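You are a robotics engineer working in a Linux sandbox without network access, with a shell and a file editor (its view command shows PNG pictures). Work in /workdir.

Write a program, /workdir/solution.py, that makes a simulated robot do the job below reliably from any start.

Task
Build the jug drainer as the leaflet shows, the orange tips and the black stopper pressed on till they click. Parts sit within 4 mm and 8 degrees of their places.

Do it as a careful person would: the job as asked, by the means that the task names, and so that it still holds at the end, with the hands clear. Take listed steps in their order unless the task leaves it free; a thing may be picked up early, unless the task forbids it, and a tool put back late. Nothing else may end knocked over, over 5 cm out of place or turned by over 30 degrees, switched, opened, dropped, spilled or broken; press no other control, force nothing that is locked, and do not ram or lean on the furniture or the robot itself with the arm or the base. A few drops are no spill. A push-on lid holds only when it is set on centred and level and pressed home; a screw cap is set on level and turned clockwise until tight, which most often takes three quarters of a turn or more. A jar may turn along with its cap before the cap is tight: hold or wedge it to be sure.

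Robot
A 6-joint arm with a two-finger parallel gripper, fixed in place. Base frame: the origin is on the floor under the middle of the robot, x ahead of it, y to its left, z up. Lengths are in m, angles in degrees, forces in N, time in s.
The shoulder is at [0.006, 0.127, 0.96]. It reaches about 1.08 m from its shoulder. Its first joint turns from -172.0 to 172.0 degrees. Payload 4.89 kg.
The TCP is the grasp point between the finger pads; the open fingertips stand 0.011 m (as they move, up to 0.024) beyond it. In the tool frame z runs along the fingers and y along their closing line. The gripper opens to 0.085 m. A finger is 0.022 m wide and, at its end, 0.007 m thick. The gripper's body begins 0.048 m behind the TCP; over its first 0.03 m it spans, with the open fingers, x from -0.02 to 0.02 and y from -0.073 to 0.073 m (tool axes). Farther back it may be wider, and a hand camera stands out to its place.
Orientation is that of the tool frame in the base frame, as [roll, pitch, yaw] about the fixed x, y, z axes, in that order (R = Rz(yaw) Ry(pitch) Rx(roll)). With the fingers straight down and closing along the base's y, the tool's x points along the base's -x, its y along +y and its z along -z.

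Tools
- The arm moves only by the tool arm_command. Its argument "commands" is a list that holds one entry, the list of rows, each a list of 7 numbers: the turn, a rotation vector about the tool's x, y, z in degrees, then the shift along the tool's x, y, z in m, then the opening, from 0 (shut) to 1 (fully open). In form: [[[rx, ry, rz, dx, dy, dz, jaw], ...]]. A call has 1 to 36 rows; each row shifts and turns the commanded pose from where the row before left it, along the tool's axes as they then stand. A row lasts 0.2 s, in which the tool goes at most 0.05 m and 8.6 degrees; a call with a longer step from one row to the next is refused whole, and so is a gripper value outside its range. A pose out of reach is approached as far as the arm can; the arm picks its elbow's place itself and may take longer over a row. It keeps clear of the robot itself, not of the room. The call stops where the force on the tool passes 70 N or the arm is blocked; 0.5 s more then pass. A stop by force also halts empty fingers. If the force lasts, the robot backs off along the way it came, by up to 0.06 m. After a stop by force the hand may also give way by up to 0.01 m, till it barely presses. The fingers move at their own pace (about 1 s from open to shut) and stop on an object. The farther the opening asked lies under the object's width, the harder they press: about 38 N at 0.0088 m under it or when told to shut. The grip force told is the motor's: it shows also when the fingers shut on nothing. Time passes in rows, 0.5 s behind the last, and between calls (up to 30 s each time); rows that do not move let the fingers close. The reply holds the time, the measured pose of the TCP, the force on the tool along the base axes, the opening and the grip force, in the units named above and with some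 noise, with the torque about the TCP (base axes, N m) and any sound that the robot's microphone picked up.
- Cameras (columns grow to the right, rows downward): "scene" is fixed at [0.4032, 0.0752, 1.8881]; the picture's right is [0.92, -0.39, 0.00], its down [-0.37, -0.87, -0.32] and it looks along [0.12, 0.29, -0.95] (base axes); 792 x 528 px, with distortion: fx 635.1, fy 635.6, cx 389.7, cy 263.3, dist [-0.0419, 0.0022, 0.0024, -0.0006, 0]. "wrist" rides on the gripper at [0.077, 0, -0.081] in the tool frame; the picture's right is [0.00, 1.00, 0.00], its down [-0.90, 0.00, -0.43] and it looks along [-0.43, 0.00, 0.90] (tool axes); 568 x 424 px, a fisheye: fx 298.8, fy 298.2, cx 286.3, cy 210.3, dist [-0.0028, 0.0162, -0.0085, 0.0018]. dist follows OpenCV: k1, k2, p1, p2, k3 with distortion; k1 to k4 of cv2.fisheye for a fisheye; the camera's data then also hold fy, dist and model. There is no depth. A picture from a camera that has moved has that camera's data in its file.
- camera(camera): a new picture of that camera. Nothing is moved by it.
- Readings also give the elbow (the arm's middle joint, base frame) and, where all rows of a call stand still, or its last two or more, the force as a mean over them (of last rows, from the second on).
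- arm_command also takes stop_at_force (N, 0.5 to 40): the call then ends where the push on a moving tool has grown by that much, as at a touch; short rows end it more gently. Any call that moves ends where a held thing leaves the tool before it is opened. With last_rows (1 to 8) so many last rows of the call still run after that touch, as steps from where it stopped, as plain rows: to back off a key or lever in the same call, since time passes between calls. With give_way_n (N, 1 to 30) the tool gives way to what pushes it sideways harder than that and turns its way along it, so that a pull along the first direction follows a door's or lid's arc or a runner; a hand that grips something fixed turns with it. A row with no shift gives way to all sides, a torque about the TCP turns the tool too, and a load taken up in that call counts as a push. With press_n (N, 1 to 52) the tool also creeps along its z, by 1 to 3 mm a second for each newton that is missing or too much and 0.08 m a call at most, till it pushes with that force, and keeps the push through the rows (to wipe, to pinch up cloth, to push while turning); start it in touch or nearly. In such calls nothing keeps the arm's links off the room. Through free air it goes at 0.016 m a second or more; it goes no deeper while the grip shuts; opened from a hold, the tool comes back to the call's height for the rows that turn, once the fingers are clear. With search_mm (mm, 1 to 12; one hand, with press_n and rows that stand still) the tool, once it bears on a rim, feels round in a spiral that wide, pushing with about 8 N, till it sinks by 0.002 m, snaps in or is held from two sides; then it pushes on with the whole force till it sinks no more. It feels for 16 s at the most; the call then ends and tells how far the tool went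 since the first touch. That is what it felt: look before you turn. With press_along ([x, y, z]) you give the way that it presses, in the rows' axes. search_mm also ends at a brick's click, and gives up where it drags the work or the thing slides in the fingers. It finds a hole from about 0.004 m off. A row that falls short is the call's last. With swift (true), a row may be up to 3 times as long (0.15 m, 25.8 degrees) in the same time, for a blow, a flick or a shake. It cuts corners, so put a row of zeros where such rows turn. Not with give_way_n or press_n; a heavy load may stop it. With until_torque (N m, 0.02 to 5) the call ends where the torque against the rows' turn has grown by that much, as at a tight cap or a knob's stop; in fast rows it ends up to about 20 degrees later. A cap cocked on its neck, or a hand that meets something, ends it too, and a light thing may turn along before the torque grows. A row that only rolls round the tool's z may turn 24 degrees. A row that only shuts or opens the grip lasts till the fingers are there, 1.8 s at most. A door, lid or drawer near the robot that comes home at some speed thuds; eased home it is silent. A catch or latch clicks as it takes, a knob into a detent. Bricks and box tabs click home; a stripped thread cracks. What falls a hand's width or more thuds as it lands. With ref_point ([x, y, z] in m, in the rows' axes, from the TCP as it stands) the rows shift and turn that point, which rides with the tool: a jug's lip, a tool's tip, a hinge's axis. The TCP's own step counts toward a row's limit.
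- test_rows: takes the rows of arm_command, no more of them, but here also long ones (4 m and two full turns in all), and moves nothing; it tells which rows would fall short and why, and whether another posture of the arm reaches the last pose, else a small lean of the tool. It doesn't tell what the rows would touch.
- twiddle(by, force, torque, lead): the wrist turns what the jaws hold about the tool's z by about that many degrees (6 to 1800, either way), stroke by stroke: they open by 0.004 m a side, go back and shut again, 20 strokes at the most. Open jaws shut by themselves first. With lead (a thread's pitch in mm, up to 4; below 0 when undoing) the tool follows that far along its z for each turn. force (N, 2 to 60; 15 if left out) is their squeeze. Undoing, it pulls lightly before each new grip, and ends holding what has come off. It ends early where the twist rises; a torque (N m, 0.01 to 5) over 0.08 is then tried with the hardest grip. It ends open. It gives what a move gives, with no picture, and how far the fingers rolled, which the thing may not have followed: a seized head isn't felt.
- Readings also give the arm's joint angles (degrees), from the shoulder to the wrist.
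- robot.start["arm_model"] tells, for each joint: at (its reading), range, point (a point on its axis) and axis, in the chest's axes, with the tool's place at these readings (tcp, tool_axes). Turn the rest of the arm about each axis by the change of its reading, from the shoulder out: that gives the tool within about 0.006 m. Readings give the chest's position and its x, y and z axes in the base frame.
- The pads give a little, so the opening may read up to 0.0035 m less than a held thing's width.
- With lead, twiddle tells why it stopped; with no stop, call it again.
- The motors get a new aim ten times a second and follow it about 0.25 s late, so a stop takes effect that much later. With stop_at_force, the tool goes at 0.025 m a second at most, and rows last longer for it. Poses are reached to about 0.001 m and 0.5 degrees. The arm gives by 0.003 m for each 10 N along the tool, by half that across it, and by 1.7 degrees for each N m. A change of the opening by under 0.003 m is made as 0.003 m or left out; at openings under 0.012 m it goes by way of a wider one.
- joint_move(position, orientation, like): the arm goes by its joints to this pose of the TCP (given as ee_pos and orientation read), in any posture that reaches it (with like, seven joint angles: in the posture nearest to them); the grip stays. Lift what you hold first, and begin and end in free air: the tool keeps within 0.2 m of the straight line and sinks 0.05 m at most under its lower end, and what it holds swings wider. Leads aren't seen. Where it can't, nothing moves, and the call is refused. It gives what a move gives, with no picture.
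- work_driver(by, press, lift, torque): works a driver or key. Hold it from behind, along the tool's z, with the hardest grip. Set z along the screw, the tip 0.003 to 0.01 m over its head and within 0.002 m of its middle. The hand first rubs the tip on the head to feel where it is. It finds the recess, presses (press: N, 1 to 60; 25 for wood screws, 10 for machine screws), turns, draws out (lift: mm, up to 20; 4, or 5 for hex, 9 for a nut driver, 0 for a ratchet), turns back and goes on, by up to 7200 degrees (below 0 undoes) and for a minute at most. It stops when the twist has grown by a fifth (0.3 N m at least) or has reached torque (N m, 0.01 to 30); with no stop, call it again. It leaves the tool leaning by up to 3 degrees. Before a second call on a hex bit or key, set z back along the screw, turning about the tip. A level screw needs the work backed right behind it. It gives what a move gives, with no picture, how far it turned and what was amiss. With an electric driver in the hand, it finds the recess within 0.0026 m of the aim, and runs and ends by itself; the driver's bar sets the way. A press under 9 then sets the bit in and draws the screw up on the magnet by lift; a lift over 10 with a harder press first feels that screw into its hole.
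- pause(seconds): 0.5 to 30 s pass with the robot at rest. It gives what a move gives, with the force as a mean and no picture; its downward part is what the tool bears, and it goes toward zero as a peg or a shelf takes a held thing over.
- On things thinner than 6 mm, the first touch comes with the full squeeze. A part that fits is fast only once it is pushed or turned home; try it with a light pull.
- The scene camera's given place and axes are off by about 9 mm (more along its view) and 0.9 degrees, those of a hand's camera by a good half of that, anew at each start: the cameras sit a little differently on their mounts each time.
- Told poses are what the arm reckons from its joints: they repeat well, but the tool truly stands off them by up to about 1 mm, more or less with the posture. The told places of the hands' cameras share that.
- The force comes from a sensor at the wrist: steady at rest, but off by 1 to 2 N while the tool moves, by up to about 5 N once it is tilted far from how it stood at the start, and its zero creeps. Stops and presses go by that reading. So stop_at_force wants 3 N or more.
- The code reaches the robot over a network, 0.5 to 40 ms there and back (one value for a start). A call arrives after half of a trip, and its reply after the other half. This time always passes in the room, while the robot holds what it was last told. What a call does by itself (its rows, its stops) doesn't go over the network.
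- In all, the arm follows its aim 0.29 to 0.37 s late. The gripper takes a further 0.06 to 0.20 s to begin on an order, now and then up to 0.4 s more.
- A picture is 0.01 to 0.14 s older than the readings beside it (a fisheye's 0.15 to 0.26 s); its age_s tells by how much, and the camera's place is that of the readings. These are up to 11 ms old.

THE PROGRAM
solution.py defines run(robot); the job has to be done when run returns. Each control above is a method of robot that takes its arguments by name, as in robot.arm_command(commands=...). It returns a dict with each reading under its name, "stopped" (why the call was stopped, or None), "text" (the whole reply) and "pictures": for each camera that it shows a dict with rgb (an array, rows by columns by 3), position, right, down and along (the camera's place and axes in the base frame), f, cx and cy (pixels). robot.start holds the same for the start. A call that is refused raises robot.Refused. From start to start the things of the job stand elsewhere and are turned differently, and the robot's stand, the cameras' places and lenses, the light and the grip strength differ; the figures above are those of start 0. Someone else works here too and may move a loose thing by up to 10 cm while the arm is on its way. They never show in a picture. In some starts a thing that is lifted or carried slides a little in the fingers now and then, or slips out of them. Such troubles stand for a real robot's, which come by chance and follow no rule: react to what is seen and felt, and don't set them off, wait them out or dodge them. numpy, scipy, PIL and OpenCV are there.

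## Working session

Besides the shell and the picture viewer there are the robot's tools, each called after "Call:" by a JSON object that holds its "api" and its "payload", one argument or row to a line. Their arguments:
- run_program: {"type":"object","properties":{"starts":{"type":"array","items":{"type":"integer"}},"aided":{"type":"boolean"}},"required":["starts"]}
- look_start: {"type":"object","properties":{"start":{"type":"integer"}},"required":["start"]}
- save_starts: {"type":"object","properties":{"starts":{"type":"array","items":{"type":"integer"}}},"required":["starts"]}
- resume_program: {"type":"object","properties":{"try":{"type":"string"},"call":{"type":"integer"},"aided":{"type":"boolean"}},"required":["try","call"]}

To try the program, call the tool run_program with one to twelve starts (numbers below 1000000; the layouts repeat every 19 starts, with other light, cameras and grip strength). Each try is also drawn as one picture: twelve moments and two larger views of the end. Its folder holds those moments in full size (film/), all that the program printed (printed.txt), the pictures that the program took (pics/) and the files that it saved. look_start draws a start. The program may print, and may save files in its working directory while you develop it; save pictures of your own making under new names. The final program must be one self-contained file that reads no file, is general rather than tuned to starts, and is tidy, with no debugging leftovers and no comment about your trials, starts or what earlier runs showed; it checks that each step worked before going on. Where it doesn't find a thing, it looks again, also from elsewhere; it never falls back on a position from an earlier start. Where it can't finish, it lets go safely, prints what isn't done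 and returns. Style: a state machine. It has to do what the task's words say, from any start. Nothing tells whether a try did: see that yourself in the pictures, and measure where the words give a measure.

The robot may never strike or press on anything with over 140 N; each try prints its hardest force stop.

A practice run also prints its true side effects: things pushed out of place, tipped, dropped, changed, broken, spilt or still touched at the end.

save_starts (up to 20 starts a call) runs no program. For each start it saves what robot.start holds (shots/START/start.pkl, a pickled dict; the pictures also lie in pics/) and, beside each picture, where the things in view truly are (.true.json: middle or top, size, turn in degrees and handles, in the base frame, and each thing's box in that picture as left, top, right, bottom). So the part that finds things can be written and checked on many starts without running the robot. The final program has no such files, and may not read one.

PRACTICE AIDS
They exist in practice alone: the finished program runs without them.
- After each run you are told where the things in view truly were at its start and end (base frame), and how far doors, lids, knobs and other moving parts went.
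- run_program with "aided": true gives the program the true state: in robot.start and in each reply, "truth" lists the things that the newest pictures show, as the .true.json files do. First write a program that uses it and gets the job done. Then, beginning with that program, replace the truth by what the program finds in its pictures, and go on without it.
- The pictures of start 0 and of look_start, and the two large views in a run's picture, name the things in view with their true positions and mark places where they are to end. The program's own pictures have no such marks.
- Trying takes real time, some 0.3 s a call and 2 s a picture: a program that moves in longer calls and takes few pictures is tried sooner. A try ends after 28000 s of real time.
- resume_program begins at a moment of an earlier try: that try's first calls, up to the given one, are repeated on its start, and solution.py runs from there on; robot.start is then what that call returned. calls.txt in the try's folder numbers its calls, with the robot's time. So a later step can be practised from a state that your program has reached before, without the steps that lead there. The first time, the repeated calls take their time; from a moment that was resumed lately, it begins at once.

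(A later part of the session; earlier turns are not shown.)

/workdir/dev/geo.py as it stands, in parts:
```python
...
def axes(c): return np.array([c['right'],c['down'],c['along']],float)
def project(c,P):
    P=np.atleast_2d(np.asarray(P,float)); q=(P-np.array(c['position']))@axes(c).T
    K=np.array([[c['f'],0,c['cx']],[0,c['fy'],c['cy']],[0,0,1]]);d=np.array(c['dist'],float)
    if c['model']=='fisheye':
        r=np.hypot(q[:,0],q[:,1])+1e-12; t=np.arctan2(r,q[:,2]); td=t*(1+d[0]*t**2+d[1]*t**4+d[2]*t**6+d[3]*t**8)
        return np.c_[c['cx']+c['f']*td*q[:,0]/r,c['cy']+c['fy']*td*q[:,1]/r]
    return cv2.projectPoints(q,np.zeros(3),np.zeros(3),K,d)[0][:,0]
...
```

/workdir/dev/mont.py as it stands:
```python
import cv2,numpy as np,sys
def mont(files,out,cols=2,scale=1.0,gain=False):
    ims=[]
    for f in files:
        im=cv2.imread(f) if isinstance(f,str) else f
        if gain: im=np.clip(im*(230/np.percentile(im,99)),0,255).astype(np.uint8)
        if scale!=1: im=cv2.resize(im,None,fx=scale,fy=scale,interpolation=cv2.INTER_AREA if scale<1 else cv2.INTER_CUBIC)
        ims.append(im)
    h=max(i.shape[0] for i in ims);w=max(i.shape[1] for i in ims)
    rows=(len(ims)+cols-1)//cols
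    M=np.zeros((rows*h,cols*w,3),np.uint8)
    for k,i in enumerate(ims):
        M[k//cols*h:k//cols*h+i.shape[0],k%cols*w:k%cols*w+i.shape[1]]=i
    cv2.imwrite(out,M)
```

```bash
cd /workdir; cat > dev/lib.py <<'E'
import numpy as np, cv2, json, pickle
from scipy.spatial.transform import Rotation as Rot
np.set_printoptions(precision=4,suppress=True,linewidth=200)
U=np.array([.70711,-.70711,0]);V=np.array([.70711,.70711,0]);Z=np.array([0,0,1.])
def T(u,v,z): return u*U+v*V+z*Z
def down(head,lean=0,side=0):
    """head: direction (deg) the camera looks; lean>0 fingers point forward"""
    return (Rot.from_euler('xyz',[180,0,180+head],degrees=True)*Rot.from_euler('yx',[-lean,side],degrees=True)).as_matrix()
class Arm:
    def __init__(s,robot):
        s.r=robot;s.take(robot.start);s.jaw=min(1,robot.start['finger_gap']/.085)
    def take(s,o):
        s.o=o;s.p=np.array(o['ee_pos']);s.R=Rot.from_euler('xyz',o['orientation'],degrees=True).as_matrix()
    def rows(s,way,step=.04,turn=7.5):
        p,R=s.p.copy(),s.R.copy();rows=[]
        for q,Q in way:
            Q=R if Q is None else Q
            rv=Rot.from_matrix(R.T@Q).as_rotvec(degrees=True)
            n=int(max(1,np.ceil(np.linalg.norm(q-p)/step),np.ceil(np.linalg.norm(rv)/turn)))
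            d=(q-p)/n
            for i in range(n):
                rows.append([*(rv/n),*(R.T@d),s.jaw]);R=R@Rot.from_rotvec(rv/n,degrees=True).as_matrix()
            p=q
        return [[float(x) for x in r] for r in rows]
    def go(s,p,R=None,step=.04,jaw=None,**k):
        if jaw is not None: s.jaw=jaw
        rows=s.rows([(np.array(p,float),R)],step)
        for i in range(0,len(rows),36):
            s.take(s.r.arm_command(commands=[rows[i:i+36]],**k))
            if s.o['stopped']: print('STOP',s.o['stopped']);break
        return s.o
    def grip(s,gap):
        s.jaw=gap/.085
        s.take(s.r.arm_command(commands=[[[0,0,0,0,0,0,s.jaw]]*2]));return s.o
    def pic(s):
        return s.r.camera(camera='wrist')['pictures']['wrist']
    def camto(s,c,R):
        return s.go(c-R@np.array([.077,0,-.081]),R)
E
cat > dev/e1.py <<'E'
def run(robot):
    a=Arm(robot)
    o=a.go(T(0.1,.6,1.05),down(45));print(o['text'],list(o.keys()),list(o.get('pictures',{}).keys()))
    print(a.p-T(0.1,.6,1.05))
    n=-.82*V+.57*Z; up=.57*V+.82*Z
    R=down(45,30)
    for u,h in [(.41,.15)]:
        c=T(u,.83,.71)+up*h+n*.3
        a.camto(c,R);print(a.p,a.pic()['position'],c)
    for u,h in [(.25,.20),(.36,.20),(.46,.20),(.57,.20),(.57,.115),(.46,.115),(.36,.115),(.25,.115)]:
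        c=T(u,.83,.71)+up*h+n*.15
        R=down(45,35 if h>.15 else 35)
        print(c-R@np.array([.077,0,-.081]))
        a.camto(c,R);print(a.p,a.pic()['position'],c)
    for u in (.3,.52):
        R=down(45,35)
        a.camto(T(u,.83,.71)+up*.10+n*.19,R);a.pic()
    a.go(T(0.2,.6,1.0),down(45));a.pic()
    a.go(T(-0.1,.68,.95),down(45));a.pic()
    a.go(T(-0.44,.69,.98),down(45));a.pic()
E
cat dev/lib.py dev/e1.py > solution.py; python3 -c "
import sys;sys.path.insert(0,'dev')
from lib import *
R=down(45,30);print(R, R@np.array([-.43,0,.9]))
n=-.82*V+.57*Z; up=.57*V+.82*Z
R=down(45,35);p=T(.25,.83,.71)+up*.115+n*.15-R@np.array([.077,0,-.081]);print(p@U,p@V,p[2],(p-T(.25,.83,.71))@n)"
```

```text
[[-0.6124 -0.7071  0.3536]
 [-0.6124  0.7071  0.3536]
 [-0.5     0.     -0.866 ]] [ 0.5815  0.5815 -0.5644]
0.25000227605000014 0.8820919308147989 0.8676140700116223 0.047130832957009636
```

```bash
cd /workdir; sed -i 's/n\*.15/n*.16/' dev/e1.py; cat dev/lib.py dev/e1.py > solution.py
```

```text
(no output)
```

Call:
{"api": "run_program", "payload": {
  "starts": [0]
}}

```text
start 0: the program ran to its end; ended at 28 s after 29 calls; force stops 0; side effects: none; picture: runs/003_start0/film.png
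truly, at the start (base frame, m): jug drainer base middle [0.41, 0.556, 0.732], turned -45.0 degrees; jug post middle [0.158, 0.912, 0.794], turned -132.0 degrees; splash collar middle [0.111, 0.86, 0.724], turned -132.0 degrees; lid hoop middle [0.626, 0.267, 0.764], turned 130.0 degrees; jug post middle [0.222, 0.855, 0.794], turned -132.0 degrees; splash collar middle [0.175, 0.802, 0.724], turned -132.0 degrees; lid hoop middle [0.588, 0.313, 0.764], turned 130.0 degrees; jug post middle [0.286, 0.797, 0.794], turned -132.0 degrees; splash collar middle [0.24, 0.745, 0.724], turned -132.0 degrees; lid hoop middle [0.55, 0.36, 0.764], turned 130.0 degrees; drain disc middle [0.685, 0.155, 0.729], turned 107.0 degrees; spoon holder middle [0.639, 0.418, 0.754], turned 40.0 degrees; holder divider middle [0.697, 0.348, 0.764], turned 130.0 degrees; post tip middle [0.062, 0.804, 0.73], turned -132.0 degrees; post tip middle [0.126, 0.747, 0.73], turned -132.0 degrees; post tip middle [0.19, 0.69, 0.73], turned -132.0 degrees
truly, at the end (base frame, m): jug drainer base middle [0.41, 0.556, 0.732], turned -45.0 degrees; jug post middle [0.158, 0.912, 0.794], turned -132.0 degrees; splash collar middle [0.111, 0.86, 0.724], turned -132.0 degrees; lid hoop middle [0.626, 0.267, 0.764], turned 130.0 degrees; jug post middle [0.222, 0.855, 0.794], turned -132.0 degrees; splash collar middle [0.175, 0.802, 0.724], turned -132.0 degrees; lid hoop middle [0.588, 0.313, 0.764], turned 130.0 degrees; jug post middle [0.286, 0.797, 0.794], turned -132.0 degrees; splash collar middle [0.24, 0.745, 0.724], turned -132.0 degrees; lid hoop middle [0.55, 0.36, 0.764], turned 130.0 degrees; drain disc middle [0.685, 0.155, 0.729], turned 107.0 degrees; spoon holder middle [0.639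, 0.418, 0.754], turned 40.0 degrees; holder divider middle [0.697, 0.348, 0.764], turned 130.0 degrees; post tip middle [0.062, 0.804, 0.73], turned -132.0 degrees; post tip middle [0.126, 0.747, 0.73], turned -132.0 degrees; post tip middle [0.19, 0.69, 0.73], turned -132.0 degrees
clock: 2.1
ee_pos: [0.4948, 0.3534, 1.05]
orientation: [179.9, -0.3, -134.8]
ft_force: [-0.2, -0.5, 0.1]
moment: [0.05, -0.04, -0.01]
finger_gap: 0.0852
grip_force: 0.1
joint angles: [25.3, 8.6, 0.0, 94.3, 102.5, 90.0, -19.9]
elbow: [0.1142, 0.0331, 1.38]
joints allow a turn about the tool's z of: [190.0, -150.0]
chest position: [0.0001, -0.0, 0.96]
chest axes: [[1.0, 0.0, 0.0], [0.0, 1.0, 0.0], [0.0, 0.0, 1.0]] ['stopped', 'text', 'clock', 'ee_pos', 'orientation', 'ft_force', 'moment', 'finger_gap', 'grip_force', 'joint angles', 'elbow', "joints allow a turn about the tool's z of", 'chest position', 'chest axes', 'pictures'] []
[-0.0002 -0.0002  0.    ]
[0.8393 0.2575 0.9742] [0.7632 0.1817 1.0064] [0.7633 0.1835 1.004 ]
[0.829  0.4754 0.943 ]
[0.8295 0.4765 0.9439] [0.7518 0.3989 0.9664] [0.7515 0.398  0.9652]
[0.9068 0.3976 0.943 ]
[0.9076 0.3968 0.942 ] [0.8293 0.3192 0.9648] [0.8293 0.3202 0.9652]
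[0.9775 0.3269 0.943 ]
[0.977  0.3273 0.9435] [0.8996 0.2492 0.9665] [0.9    0.2495 0.9652]
[1.0552 0.2491 0.943 ]
[1.0514 0.2505 0.9415] [0.9733 0.1729 0.9637] [0.9778 0.1717 0.9652]
[1.021  0.2149 0.8733]
[1.021  0.215  0.8747] [0.943  0.1376 0.8977] [0.9435 0.1374 0.8955]
[0.9432 0.2927 0.8733]
[0.9427 0.2934 0.8731] [0.8649 0.2158 0.8959] [0.8658 0.2152 0.8955]
[0.8725 0.3634 0.8733]
[0.873  0.3627 0.8731] [0.7951 0.2852 0.8959] [0.795  0.2859 0.8955]
[0.7947 0.4412 0.8733]
[0.7949 0.441  0.8727] [0.7171 0.3633 0.8955] [0.7173 0.3637 0.8955]
```

```bash
cd /workdir; ls runs/003_start0 runs/003_start0/pics; head -c 600 runs/003_start0/calls.txt; python3 -c "
import sys,glob;sys.path.insert(0,'dev')
from mont import *
f=sorted(glob.glob('runs/003_start0/pics/*wrist.png'));print(f)
mont([cv2.imread(x)[0:340,84:484] for x in f[2:10]],'view/a.png',4,1.2,True)
mont([f[1]]+f[10:12],'view/b.png',3,1.1,True)
"
```

```text
runs/003_start0:
calls.txt
film
film.png
pics
printed.txt
solution.py

runs/003_start0/pics:
000_scene.json
000_scene.png
000_wrist.json
000_wrist.png
003_wrist.json
003_wrist.png
006_wrist.json
006_wrist.png
008_wrist.json
008_wrist.png
010_wrist.json
010_wrist.png
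012_wrist.json
012_wrist.png
015_wrist.json
015_wrist.png
017_wrist.json
017_wrist.png
019_wrist.json
019_wrist.png
021_wrist.json
021_wrist.png
024_wrist.json
024_wrist.png
026_wrist.json
026_wrist.png
028_wrist.json
028_wrist.png
031_wrist.json
031_wrist.png
033_wrist.json
033_wrist.png
1 2.1 s arm_command
2 4.8 s arm_command
3 4.8 s camera
4 6.8 s arm_command
5 6.8 s camera
6 8.2 s arm_command
7 8.2 s camera
8 9.6 s arm_command
9 9.6 s camera
10 10.9 s arm_command
11 10.9 s camera
12 12.5 s arm_command
13 12.5 s camera
14 14.0 s arm_command
15 14.0 s camera
16 15.3 s arm_command
17 15.3 s camera
18 16.6 s arm_command
19 16.7 s camera
20 17.8 s arm_command
21 17.8 s camera
22 19.7 s arm_command
23 19.8 s camera
24 22.7 s arm_command
25 22.7 s camera
26 25.0 s arm_command
27 25.0 s camera
28 27.6 s arm_command
29 27.6 s camera
['runs/003_start0/pics/000_wrist.png', 'runs/003_start0/pics/003_wrist.png', 'runs/003_start0/pics/006_wrist.png', 'runs/003_start0/pics/008_wrist.png', 'runs/003_start0/pics/010_wrist.png', 'runs/003_start0/pics/012_wrist.png', 'runs/003_start0/pics/015_wrist.png', 'runs/003_start0/pics/017_wrist.png', 'runs/003_start0/pics/019_wrist.png', 'runs/003_start0/pics/021_wrist.png', 'runs/003_start0/pics/024_wrist.png', 'runs/003_start0/pics/026_wrist.png', 'runs/003_start0/pics/028_wrist.png', 'runs/003_start0/pics/031_wrist.png', 'runs/003_start0/pics/033_wrist.png']
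```

View /workdir/view/a.png

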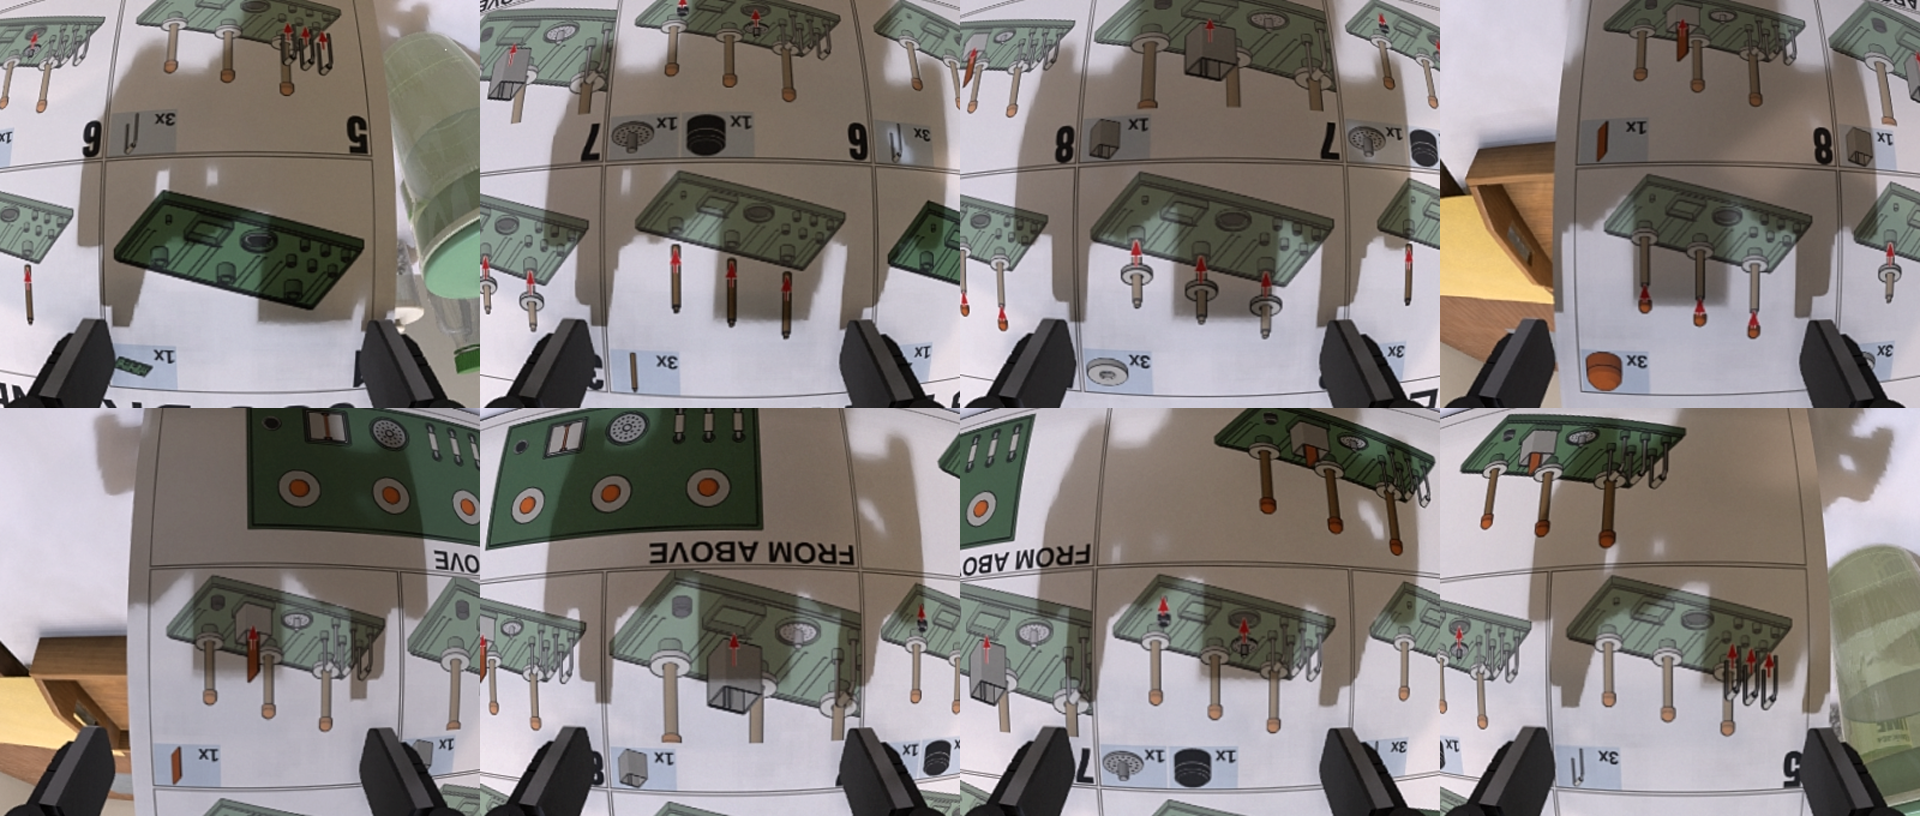

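```bash
cd /workdir; python3 -c "
import sys,glob;sys.path.insert(0,'dev')
from mont import *
f=sorted(glob.glob('runs/003_start0/pics/*wrist.png'))
g=lambda i,a,b,c,d:cv2.imread(f[i])[a:b,c:d][::-1,::-1]
mont([g(8,120,330,180,420),g(7,0,210,84,324),g(7,120,330,180,420),g(4,140,350,160,400),g(11,0,210,130,370),g(10,0,210,200,440)],'view/a.png',3,2.6,True)
mont(f[12:15],'view/b.png',3,1.1,True)
"
```

```text
(no output)
```

View /workdir/view/a.png

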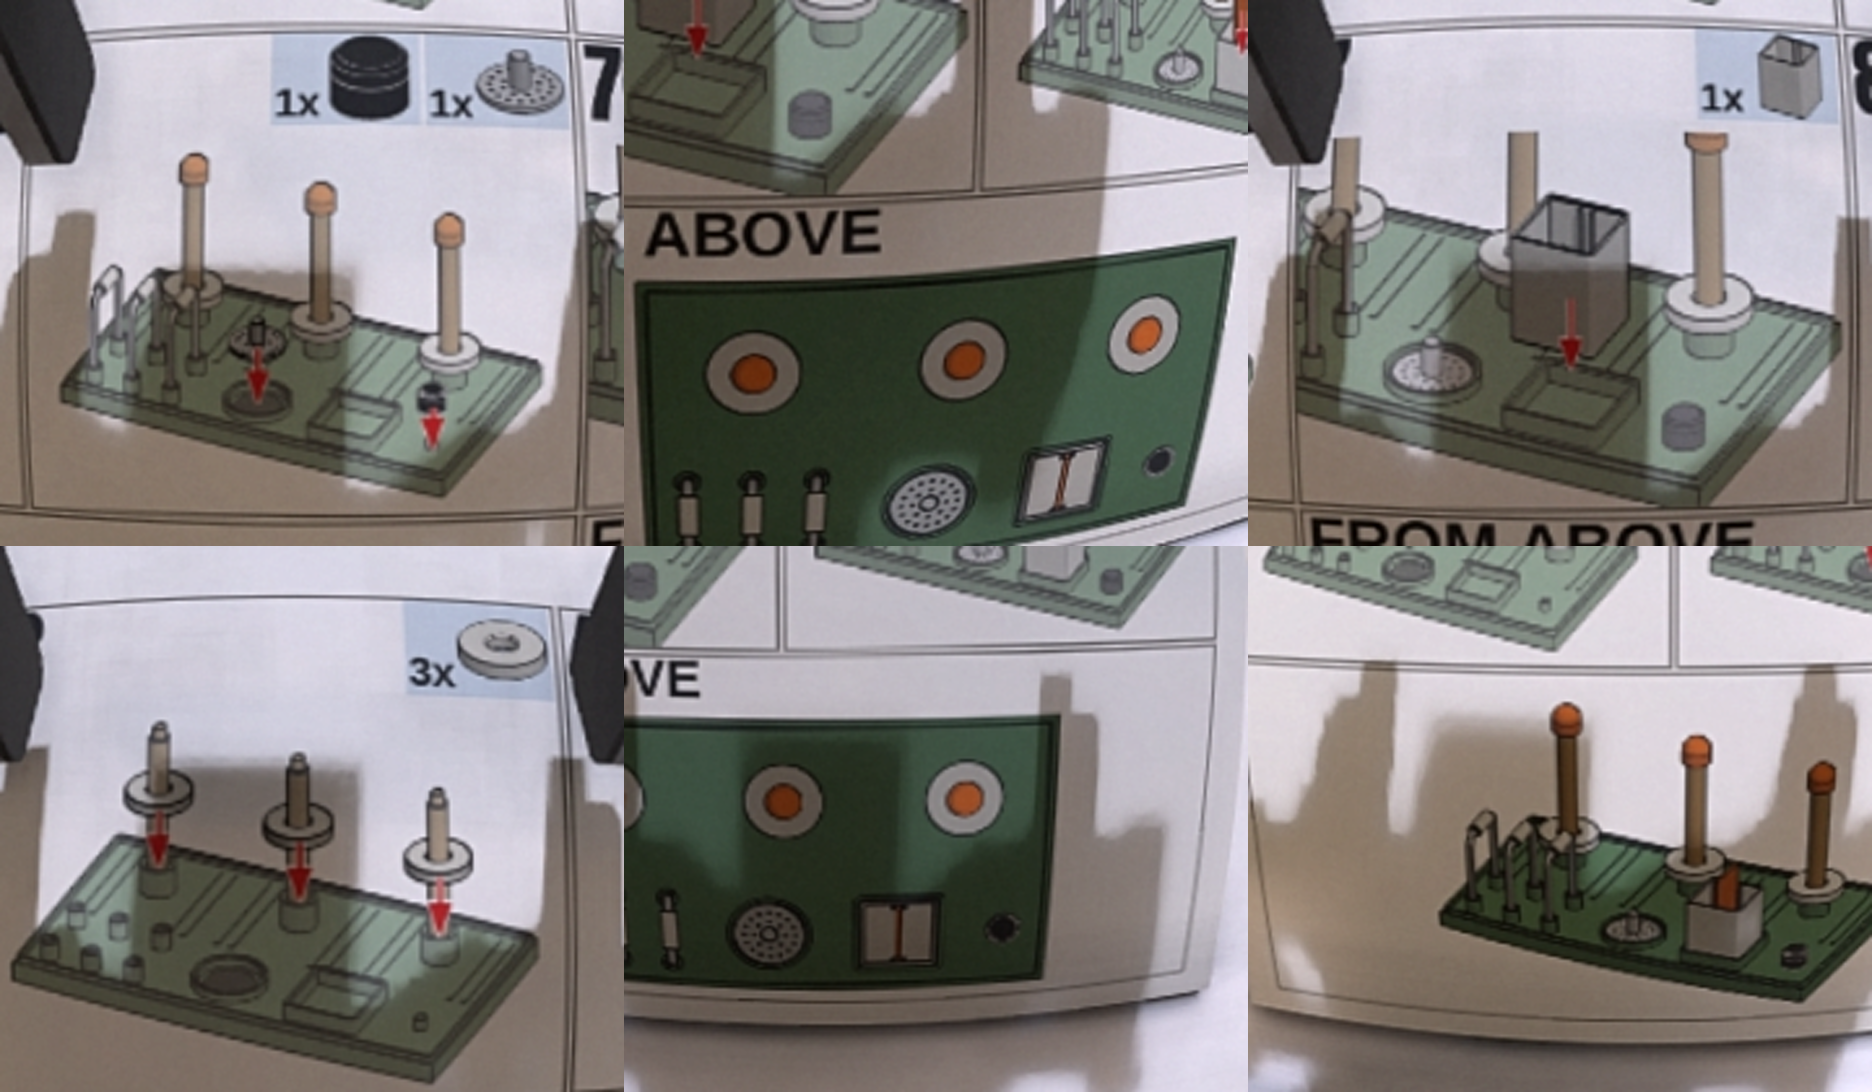

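View /workdir/view/b.png

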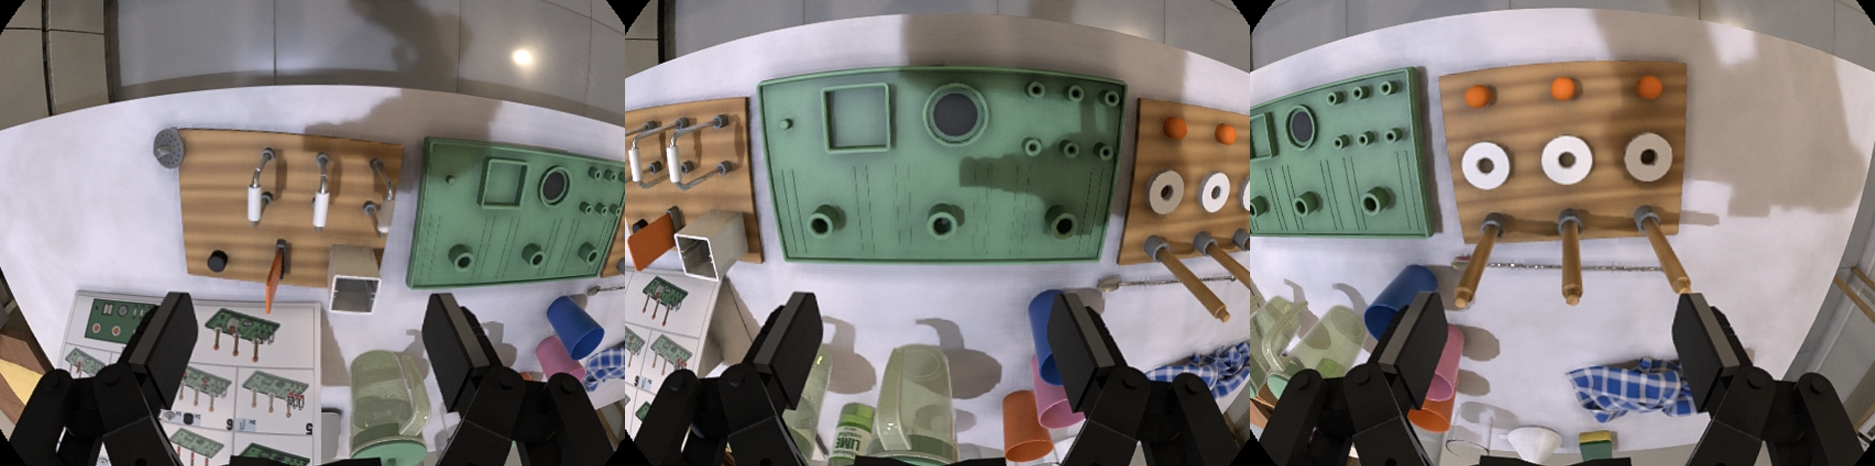

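```bash
cd /workdir; cat >> dev/lib.py <<'E'
    def aim(s,target,dist,head,lean=0,side=0):
        R=down(head,lean,side);c=np.array(target)-dist*(R@np.array([-.43,0,.903]))
        return c-R@np.array([.077,0,-.081]),R
    def look(s,target,dist,head,lean=0,side=0):
        p,R=s.aim(target,dist,head,lean,side);s.go(p,R);s.take(s.r.pause(seconds=.5));c=s.pic()
        LOG.append(dict(p=s.p,R=s.R,q=s.o['joint angles'],gap=s.o['finger_gap'],cam=c));return c
LOG=[]
E
cat > dev/e2.py <<'E'
def run(robot):
    a=Arm(robot)
    B=np.array([.41,.556,.73])
    a.go(T(-.1,.6,1.0),down(45))
    for d,h,l,s in [(.3,45,-20,0),(.22,45,-25,0),(.24,45,0,0),(.24,90,-10,0),(.24,135,-10,0),(.24,0,-10,0),(.24,-45,-10,0),(.24,45,-10,20),(.24,45,-10,-20)]:
        a.look(B,d,h,l,s)
    for du,dv in [(-.115,-.05),(0.0,-.05),(.11,-.05),(.11,.05),(0,.05),(-.11,.05)]:
        a.look(B+T(du,dv,0),.15,45,-20)
    for du,dv in [(-.115,-.04),(0.0,-.04),(.11,-.04)]:
        a.look(B+T(du,dv,0),.17,45,25)
    a.go(T(-.1,.6,1.0),down(45));a.go(T(-.44,.6,1.0))
    a.look(np.array([.175,.802,.73]),.28,45,-20)
    a.look(np.array([.222,.855,.86]),.15,45,-10)
    a.look(np.array([.222,.855,.82]),.19,45,35)
    a.go(T(-.44,.6,.9),down(45))
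    a.look(np.array([.15,.775,.73]),.15,45,0)
    a.look(np.array([.126,.747,.73]),.145,45,35)
    a.go(T(-.44,.6,1.0),down(45));a.go(T(.2,.6,1.0))
    a.look(np.array([.64,.33,.76]),.25,45,-15)
    a.look(np.array([.588,.313,.79]),.16,45,-15)
    a.look(np.array([.639,.418,.78]),.15,45,-20)
    a.look(np.array([.697,.348,.79]),.15,45,-10)
    a.look(np.array([.74,.30,.73]),.16,45,-10)
    a.look(np.array([.685,.155,.73]),.15,45,-10)
    a.look(np.array([.685,.155,.73]),.15,45,25)
    a.go(T(.35,.6,.95),down(45));a.go(T(.35,.6,.95),down(135))
    a.look(np.array([.626,.267,.78]),.18,135,30)
    a.go(T(.35,.6,.95),down(135));a.go(T(.1,.62,.95),down(-45))
    a.look(np.array([.55,.36,.78]),.18,-45,30)
    a.look(np.array([.639,.418,.77]),.19,-30,20)
    a.go(T(.1,.62,.95),down(45))
    pickle.dump(LOG,open('log.pkl','wb'))
E
cat dev/lib.py dev/e2.py > solution.py
```

```text
(no output)
```

Call:
{"api": "run_program", "payload": {
  "starts": [0]
}}

```text
start 0: the program ran to its end; ended at 122 s after 110 calls; force stops 0; side effects: jd sieve on the floor; picture: runs/004_start0/film.png
truly, at the start (base frame, m): jug drainer base middle [0.41, 0.556, 0.732], turned -45.0 degrees; jug post middle [0.158, 0.912, 0.794], turned -132.0 degrees; splash collar middle [0.111, 0.86, 0.724], turned -132.0 degrees; lid hoop middle [0.626, 0.267, 0.764], turned 130.0 degrees; jug post middle [0.222, 0.855, 0.794], turned -132.0 degrees; splash collar middle [0.175, 0.802, 0.724], turned -132.0 degrees; lid hoop middle [0.588, 0.313, 0.764], turned 130.0 degrees; jug post middle [0.286, 0.797, 0.794], turned -132.0 degrees; splash collar middle [0.24, 0.745, 0.724], turned -132.0 degrees; lid hoop middle [0.55, 0.36, 0.764], turned 130.0 degrees; drain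 disc middle [0.685, 0.155, 0.729], turned 107.0 degrees; spoon holder middle [0.639, 0.418, 0.754], turned 40.0 degrees; holder divider middle [0.697, 0.348, 0.764], turned 130.0 degrees; post tip middle [0.062, 0.804, 0.73], turned -132.0 degrees; post tip middle [0.126, 0.747, 0.73], turned -132.0 degrees; post tip middle [0.19, 0.69, 0.73], turned -132.0 degrees
truly, at the end (base frame, m): jug drainer base middle [0.41, 0.556, 0.732], turned -45.0 degrees; jug post middle [0.158, 0.912, 0.794], turned -132.0 degrees; splash collar middle [0.111, 0.86, 0.724], turned -132.0 degrees; lid hoop middle [0.616, 0.164, 0.765], turned 113.0 degrees; jug post middle [0.222, 0.855, 0.794], turned -132.0 degrees; splash collar middle [0.175, 0.802, 0.724], turned -132.0 degrees; lid hoop middle [0.59, 0.226, 0.764], turned 113.0 degrees; jug post middle [0.286, 0.797, 0.794], turned -132.0 degrees; splash collar middle [0.24, 0.745, 0.724], turned -132.0 degrees; lid hoop middle [0.567, 0.281, 0.764], turned 113.0 degrees; drain disc middle [0.646, -0.053, 0.013], turned 141.0 degrees; spoon holder middle [0.668, 0.308, 0.754], turned 24.0 degrees; holder divider middle [0.683, 0.173, 0.721], turned 164.0 degrees; post tip middle [0.062, 0.804, 0.73], turned -132.0 degrees; post tip middle [0.126, 0.747, 0.73], turned -132.0 degrees; post tip middle [0.19, 0.69, 0.73], turned -132.0 degrees
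```

```bash
cd /workdir; ls runs/004_start0; python3 -c "
import sys,glob,pickle;sys.path.insert(0,'dev')
from mont import *
L=pickle.load(open('runs/004_start0/log.pkl','rb'))
for i,l in enumerate(L[18:]): print(i+18,l['p'],l['cam']['position'])
mont([l['cam']['rgb'][:,:,::-1].copy() for l in L[19:]],'view/a.png',5,.66,True)
"
```

```text
calls.txt
film
film.png
log.pkl
pics
printed.txt
solution.py
18 [0.1873 0.8147 0.9071] [0.1561 0.783  1.0102]
19 [0.1953 0.8227 0.9074] [0.162  0.7888 1.0093]
20 [0.1823 0.8155 0.8916] [0.105  0.7376 0.9144]
21 [0.1582 0.7837 0.7835] [0.1036 0.7295 0.8653]
22 [0.1148 0.7351 0.7797] [0.0372 0.6576 0.8035]
23 [0.6456 0.3356 0.907 ] [0.6076 0.2981 1.0059]
24 [0.6051 0.3296 0.8496] [0.5675 0.292  0.949 ]
25 [0.6596 0.4399 0.8268] [0.6282 0.4085 0.9298]
26 [0.7128 0.3637 0.8414] [0.6692 0.3204 0.9353]
27 [0.7537 0.3139 0.7917] [0.7099 0.2706 0.8858]
28 [0.7012 0.1703 0.7809] [0.6576 0.1262 0.8747]
29 [0.6784 0.146  0.7873] [0.6043 0.0728 0.8291]
30 [0.6555 0.2383 0.8508] [0.7315 0.1625 0.8836]
31 [0.521  0.3894 0.8506] [0.4448 0.4653 0.8829]
32 [0.6084 0.4357 0.8532] [0.5215 0.4853 0.9036]
```

View /workdir/view/a.png

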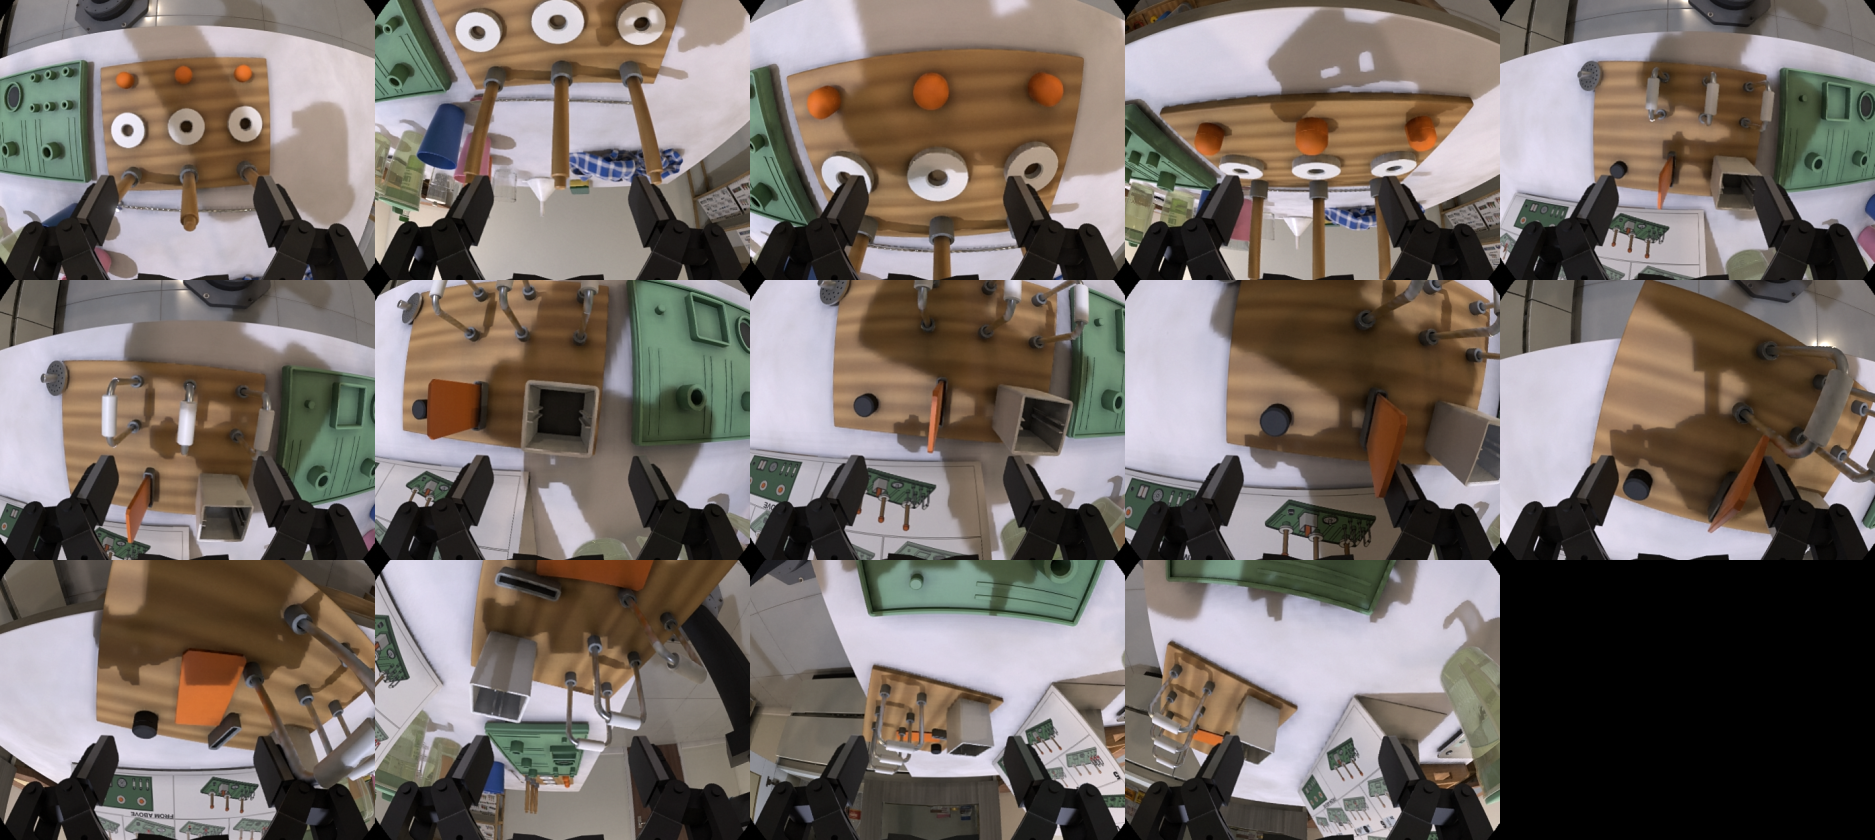

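```bash
cd /workdir; python3 -c "
import sys,glob,pickle;sys.path.insert(0,'dev')
from mont import *
L=pickle.load(open('runs/004_start0/log.pkl','rb'))
g=lambda i:L[i]['cam']['rgb'][:,:,::-1].copy()
mont([g(i)[40:320,104:464] for i in (9,10,11,15,16,17)],'view/a.png',3,1.75,True)
"
```

```text
(no output)
```

View /workdir/view/a.png

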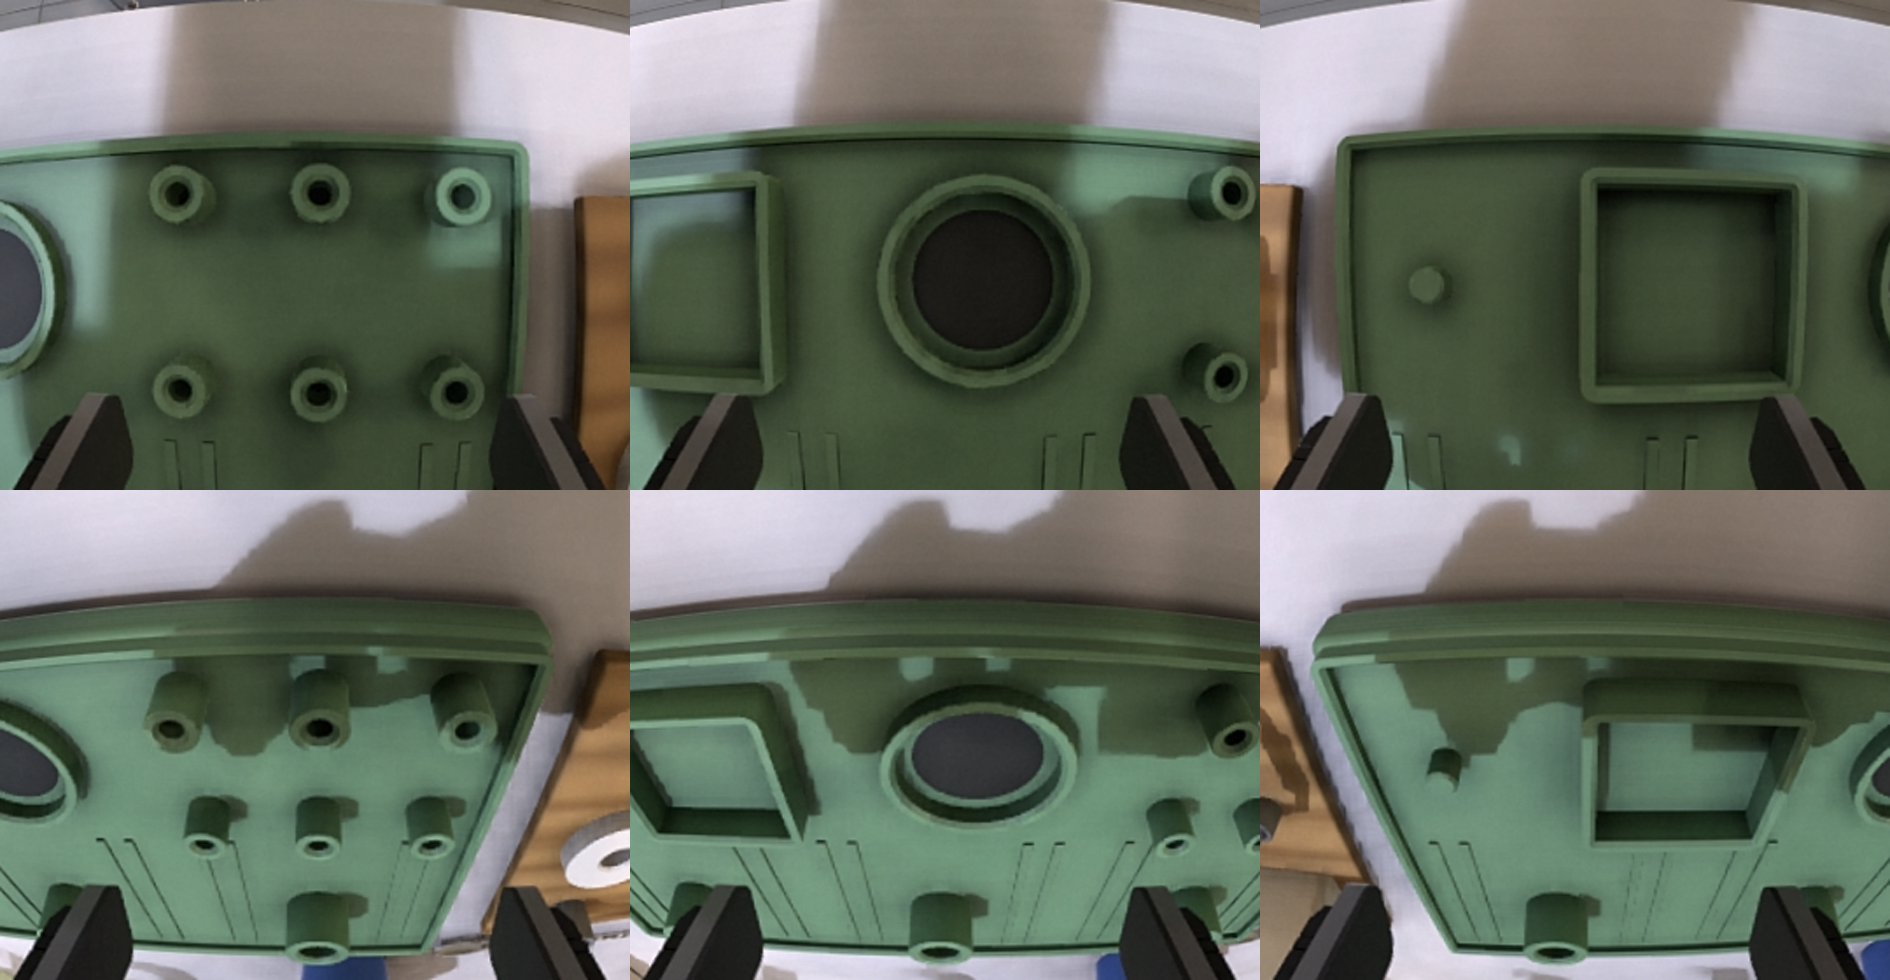

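```bash
cd /workdir; cat >> dev/geo.py <<'E'
def ortho(c,o,yaw,w,h,res=.0005):
    a=np.radians(yaw);ex=np.array([np.cos(a),np.sin(a),0]);ey=np.array([-np.sin(a),np.cos(a),0])
    xs=np.arange(-w/2,w/2,res);ys=np.arange(h/2,-h/2,-res)
    P=np.array(o)+xs[None,:,None]*ex+ys[:,None,None]*ey
    px=project(c,P.reshape(-1,3)).reshape(len(ys),len(xs),2).astype(np.float32)
    return cv2.remap(c['rgb'],px[...,0],px[...,1],cv2.INTER_CUBIC)[:,:,::-1].copy()
E
python3 -c "
import sys,glob,pickle;sys.path.insert(0,'dev')
from mont import *
from geo import *
L=pickle.load(open('runs/004_start0/log.pkl','rb'))
ims=[]
for i,z in [(1,.744)]:
    im=ortho(L[i]['cam'],[.41,.556,z],-45,.4,.24,.00033333)
    im=np.clip(im*1.5,0,255).astype(np.uint8)
    for x in range(0,1200,60): cv2.line(im,(x,0),(x,8),(0,0,255));cv2.putText(im,str(x//3-200),(x,20),0,.4,(0,0,255))
    for y in range(0,720,60): cv2.line(im,(0,y),(8,y),(0,0,255));cv2.putText(im,str(120-y//3),(10,y),0,.4,(0,0,255))
    ims.append(im)
mont(ims,'view/a.png',1)
for l in L[:9]:
    c=l['cam'];print(l['R'].T@(c['position']-l['p']),(axes(c)@l['R']).round(4).tolist())
"
```

```text
[ 0.07702758  0.00015939 -0.08171718] [[0.0005, 1.0, -0.0006], [-0.9029, 0.0001, -0.4299], [-0.4299, 0.0008, 0.9029]]
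[ 0.07721608 -0.00015266 -0.0816742 ] [[0.0006, 1.0001, -0.0003], [-0.9025, 0.0004, -0.4309], [-0.4308, 0.0006, 0.9024]]
[ 7.68625135e-02  6.34397435e-05 -8.18000000e-02] [[-0.0002, 1.0, -0.001], [-0.9023, -0.0006, -0.4312], [-0.4312, 0.0008, 0.9022]]
[ 7.69383261e-02 -1.48287854e-05 -8.15796160e-02] [[0.0, 1.0, 0.0003], [-0.9022, 0.0001, -0.4315], [-0.4315, -0.0002, 0.9022]]
[ 0.07693819  0.00017978 -0.0817898 ] [[-0.0005, 1.0, 0.001], [-0.9021, -0.0, -0.4314], [-0.4314, -0.0011, 0.9022]]
[ 0.07723178 -0.00028393 -0.08152743] [[-0.0, 1.0, -0.0009], [-0.9027, -0.0004, -0.4302], [-0.4302, 0.0008, 0.9027]]
[ 0.07685435  0.00021044 -0.08200064] [[0.0006, 1.0, -0.0005], [-0.9027, 0.0003, -0.4302], [-0.4302, 0.0008, 0.9028]]
[ 0.07708967 -0.00033024 -0.08168404] [[-0.0003, 1.0, -0.0015], [-0.9031, -0.0009, -0.4293], [-0.4294, 0.0012, 0.9032]]
[ 0.07696115  0.00025456 -0.08169809] [[-0.0002, 1.0, -0.0009], [-0.9027, -0.0005, -0.4303], [-0.4303, 0.0008, 0.9027]]
```

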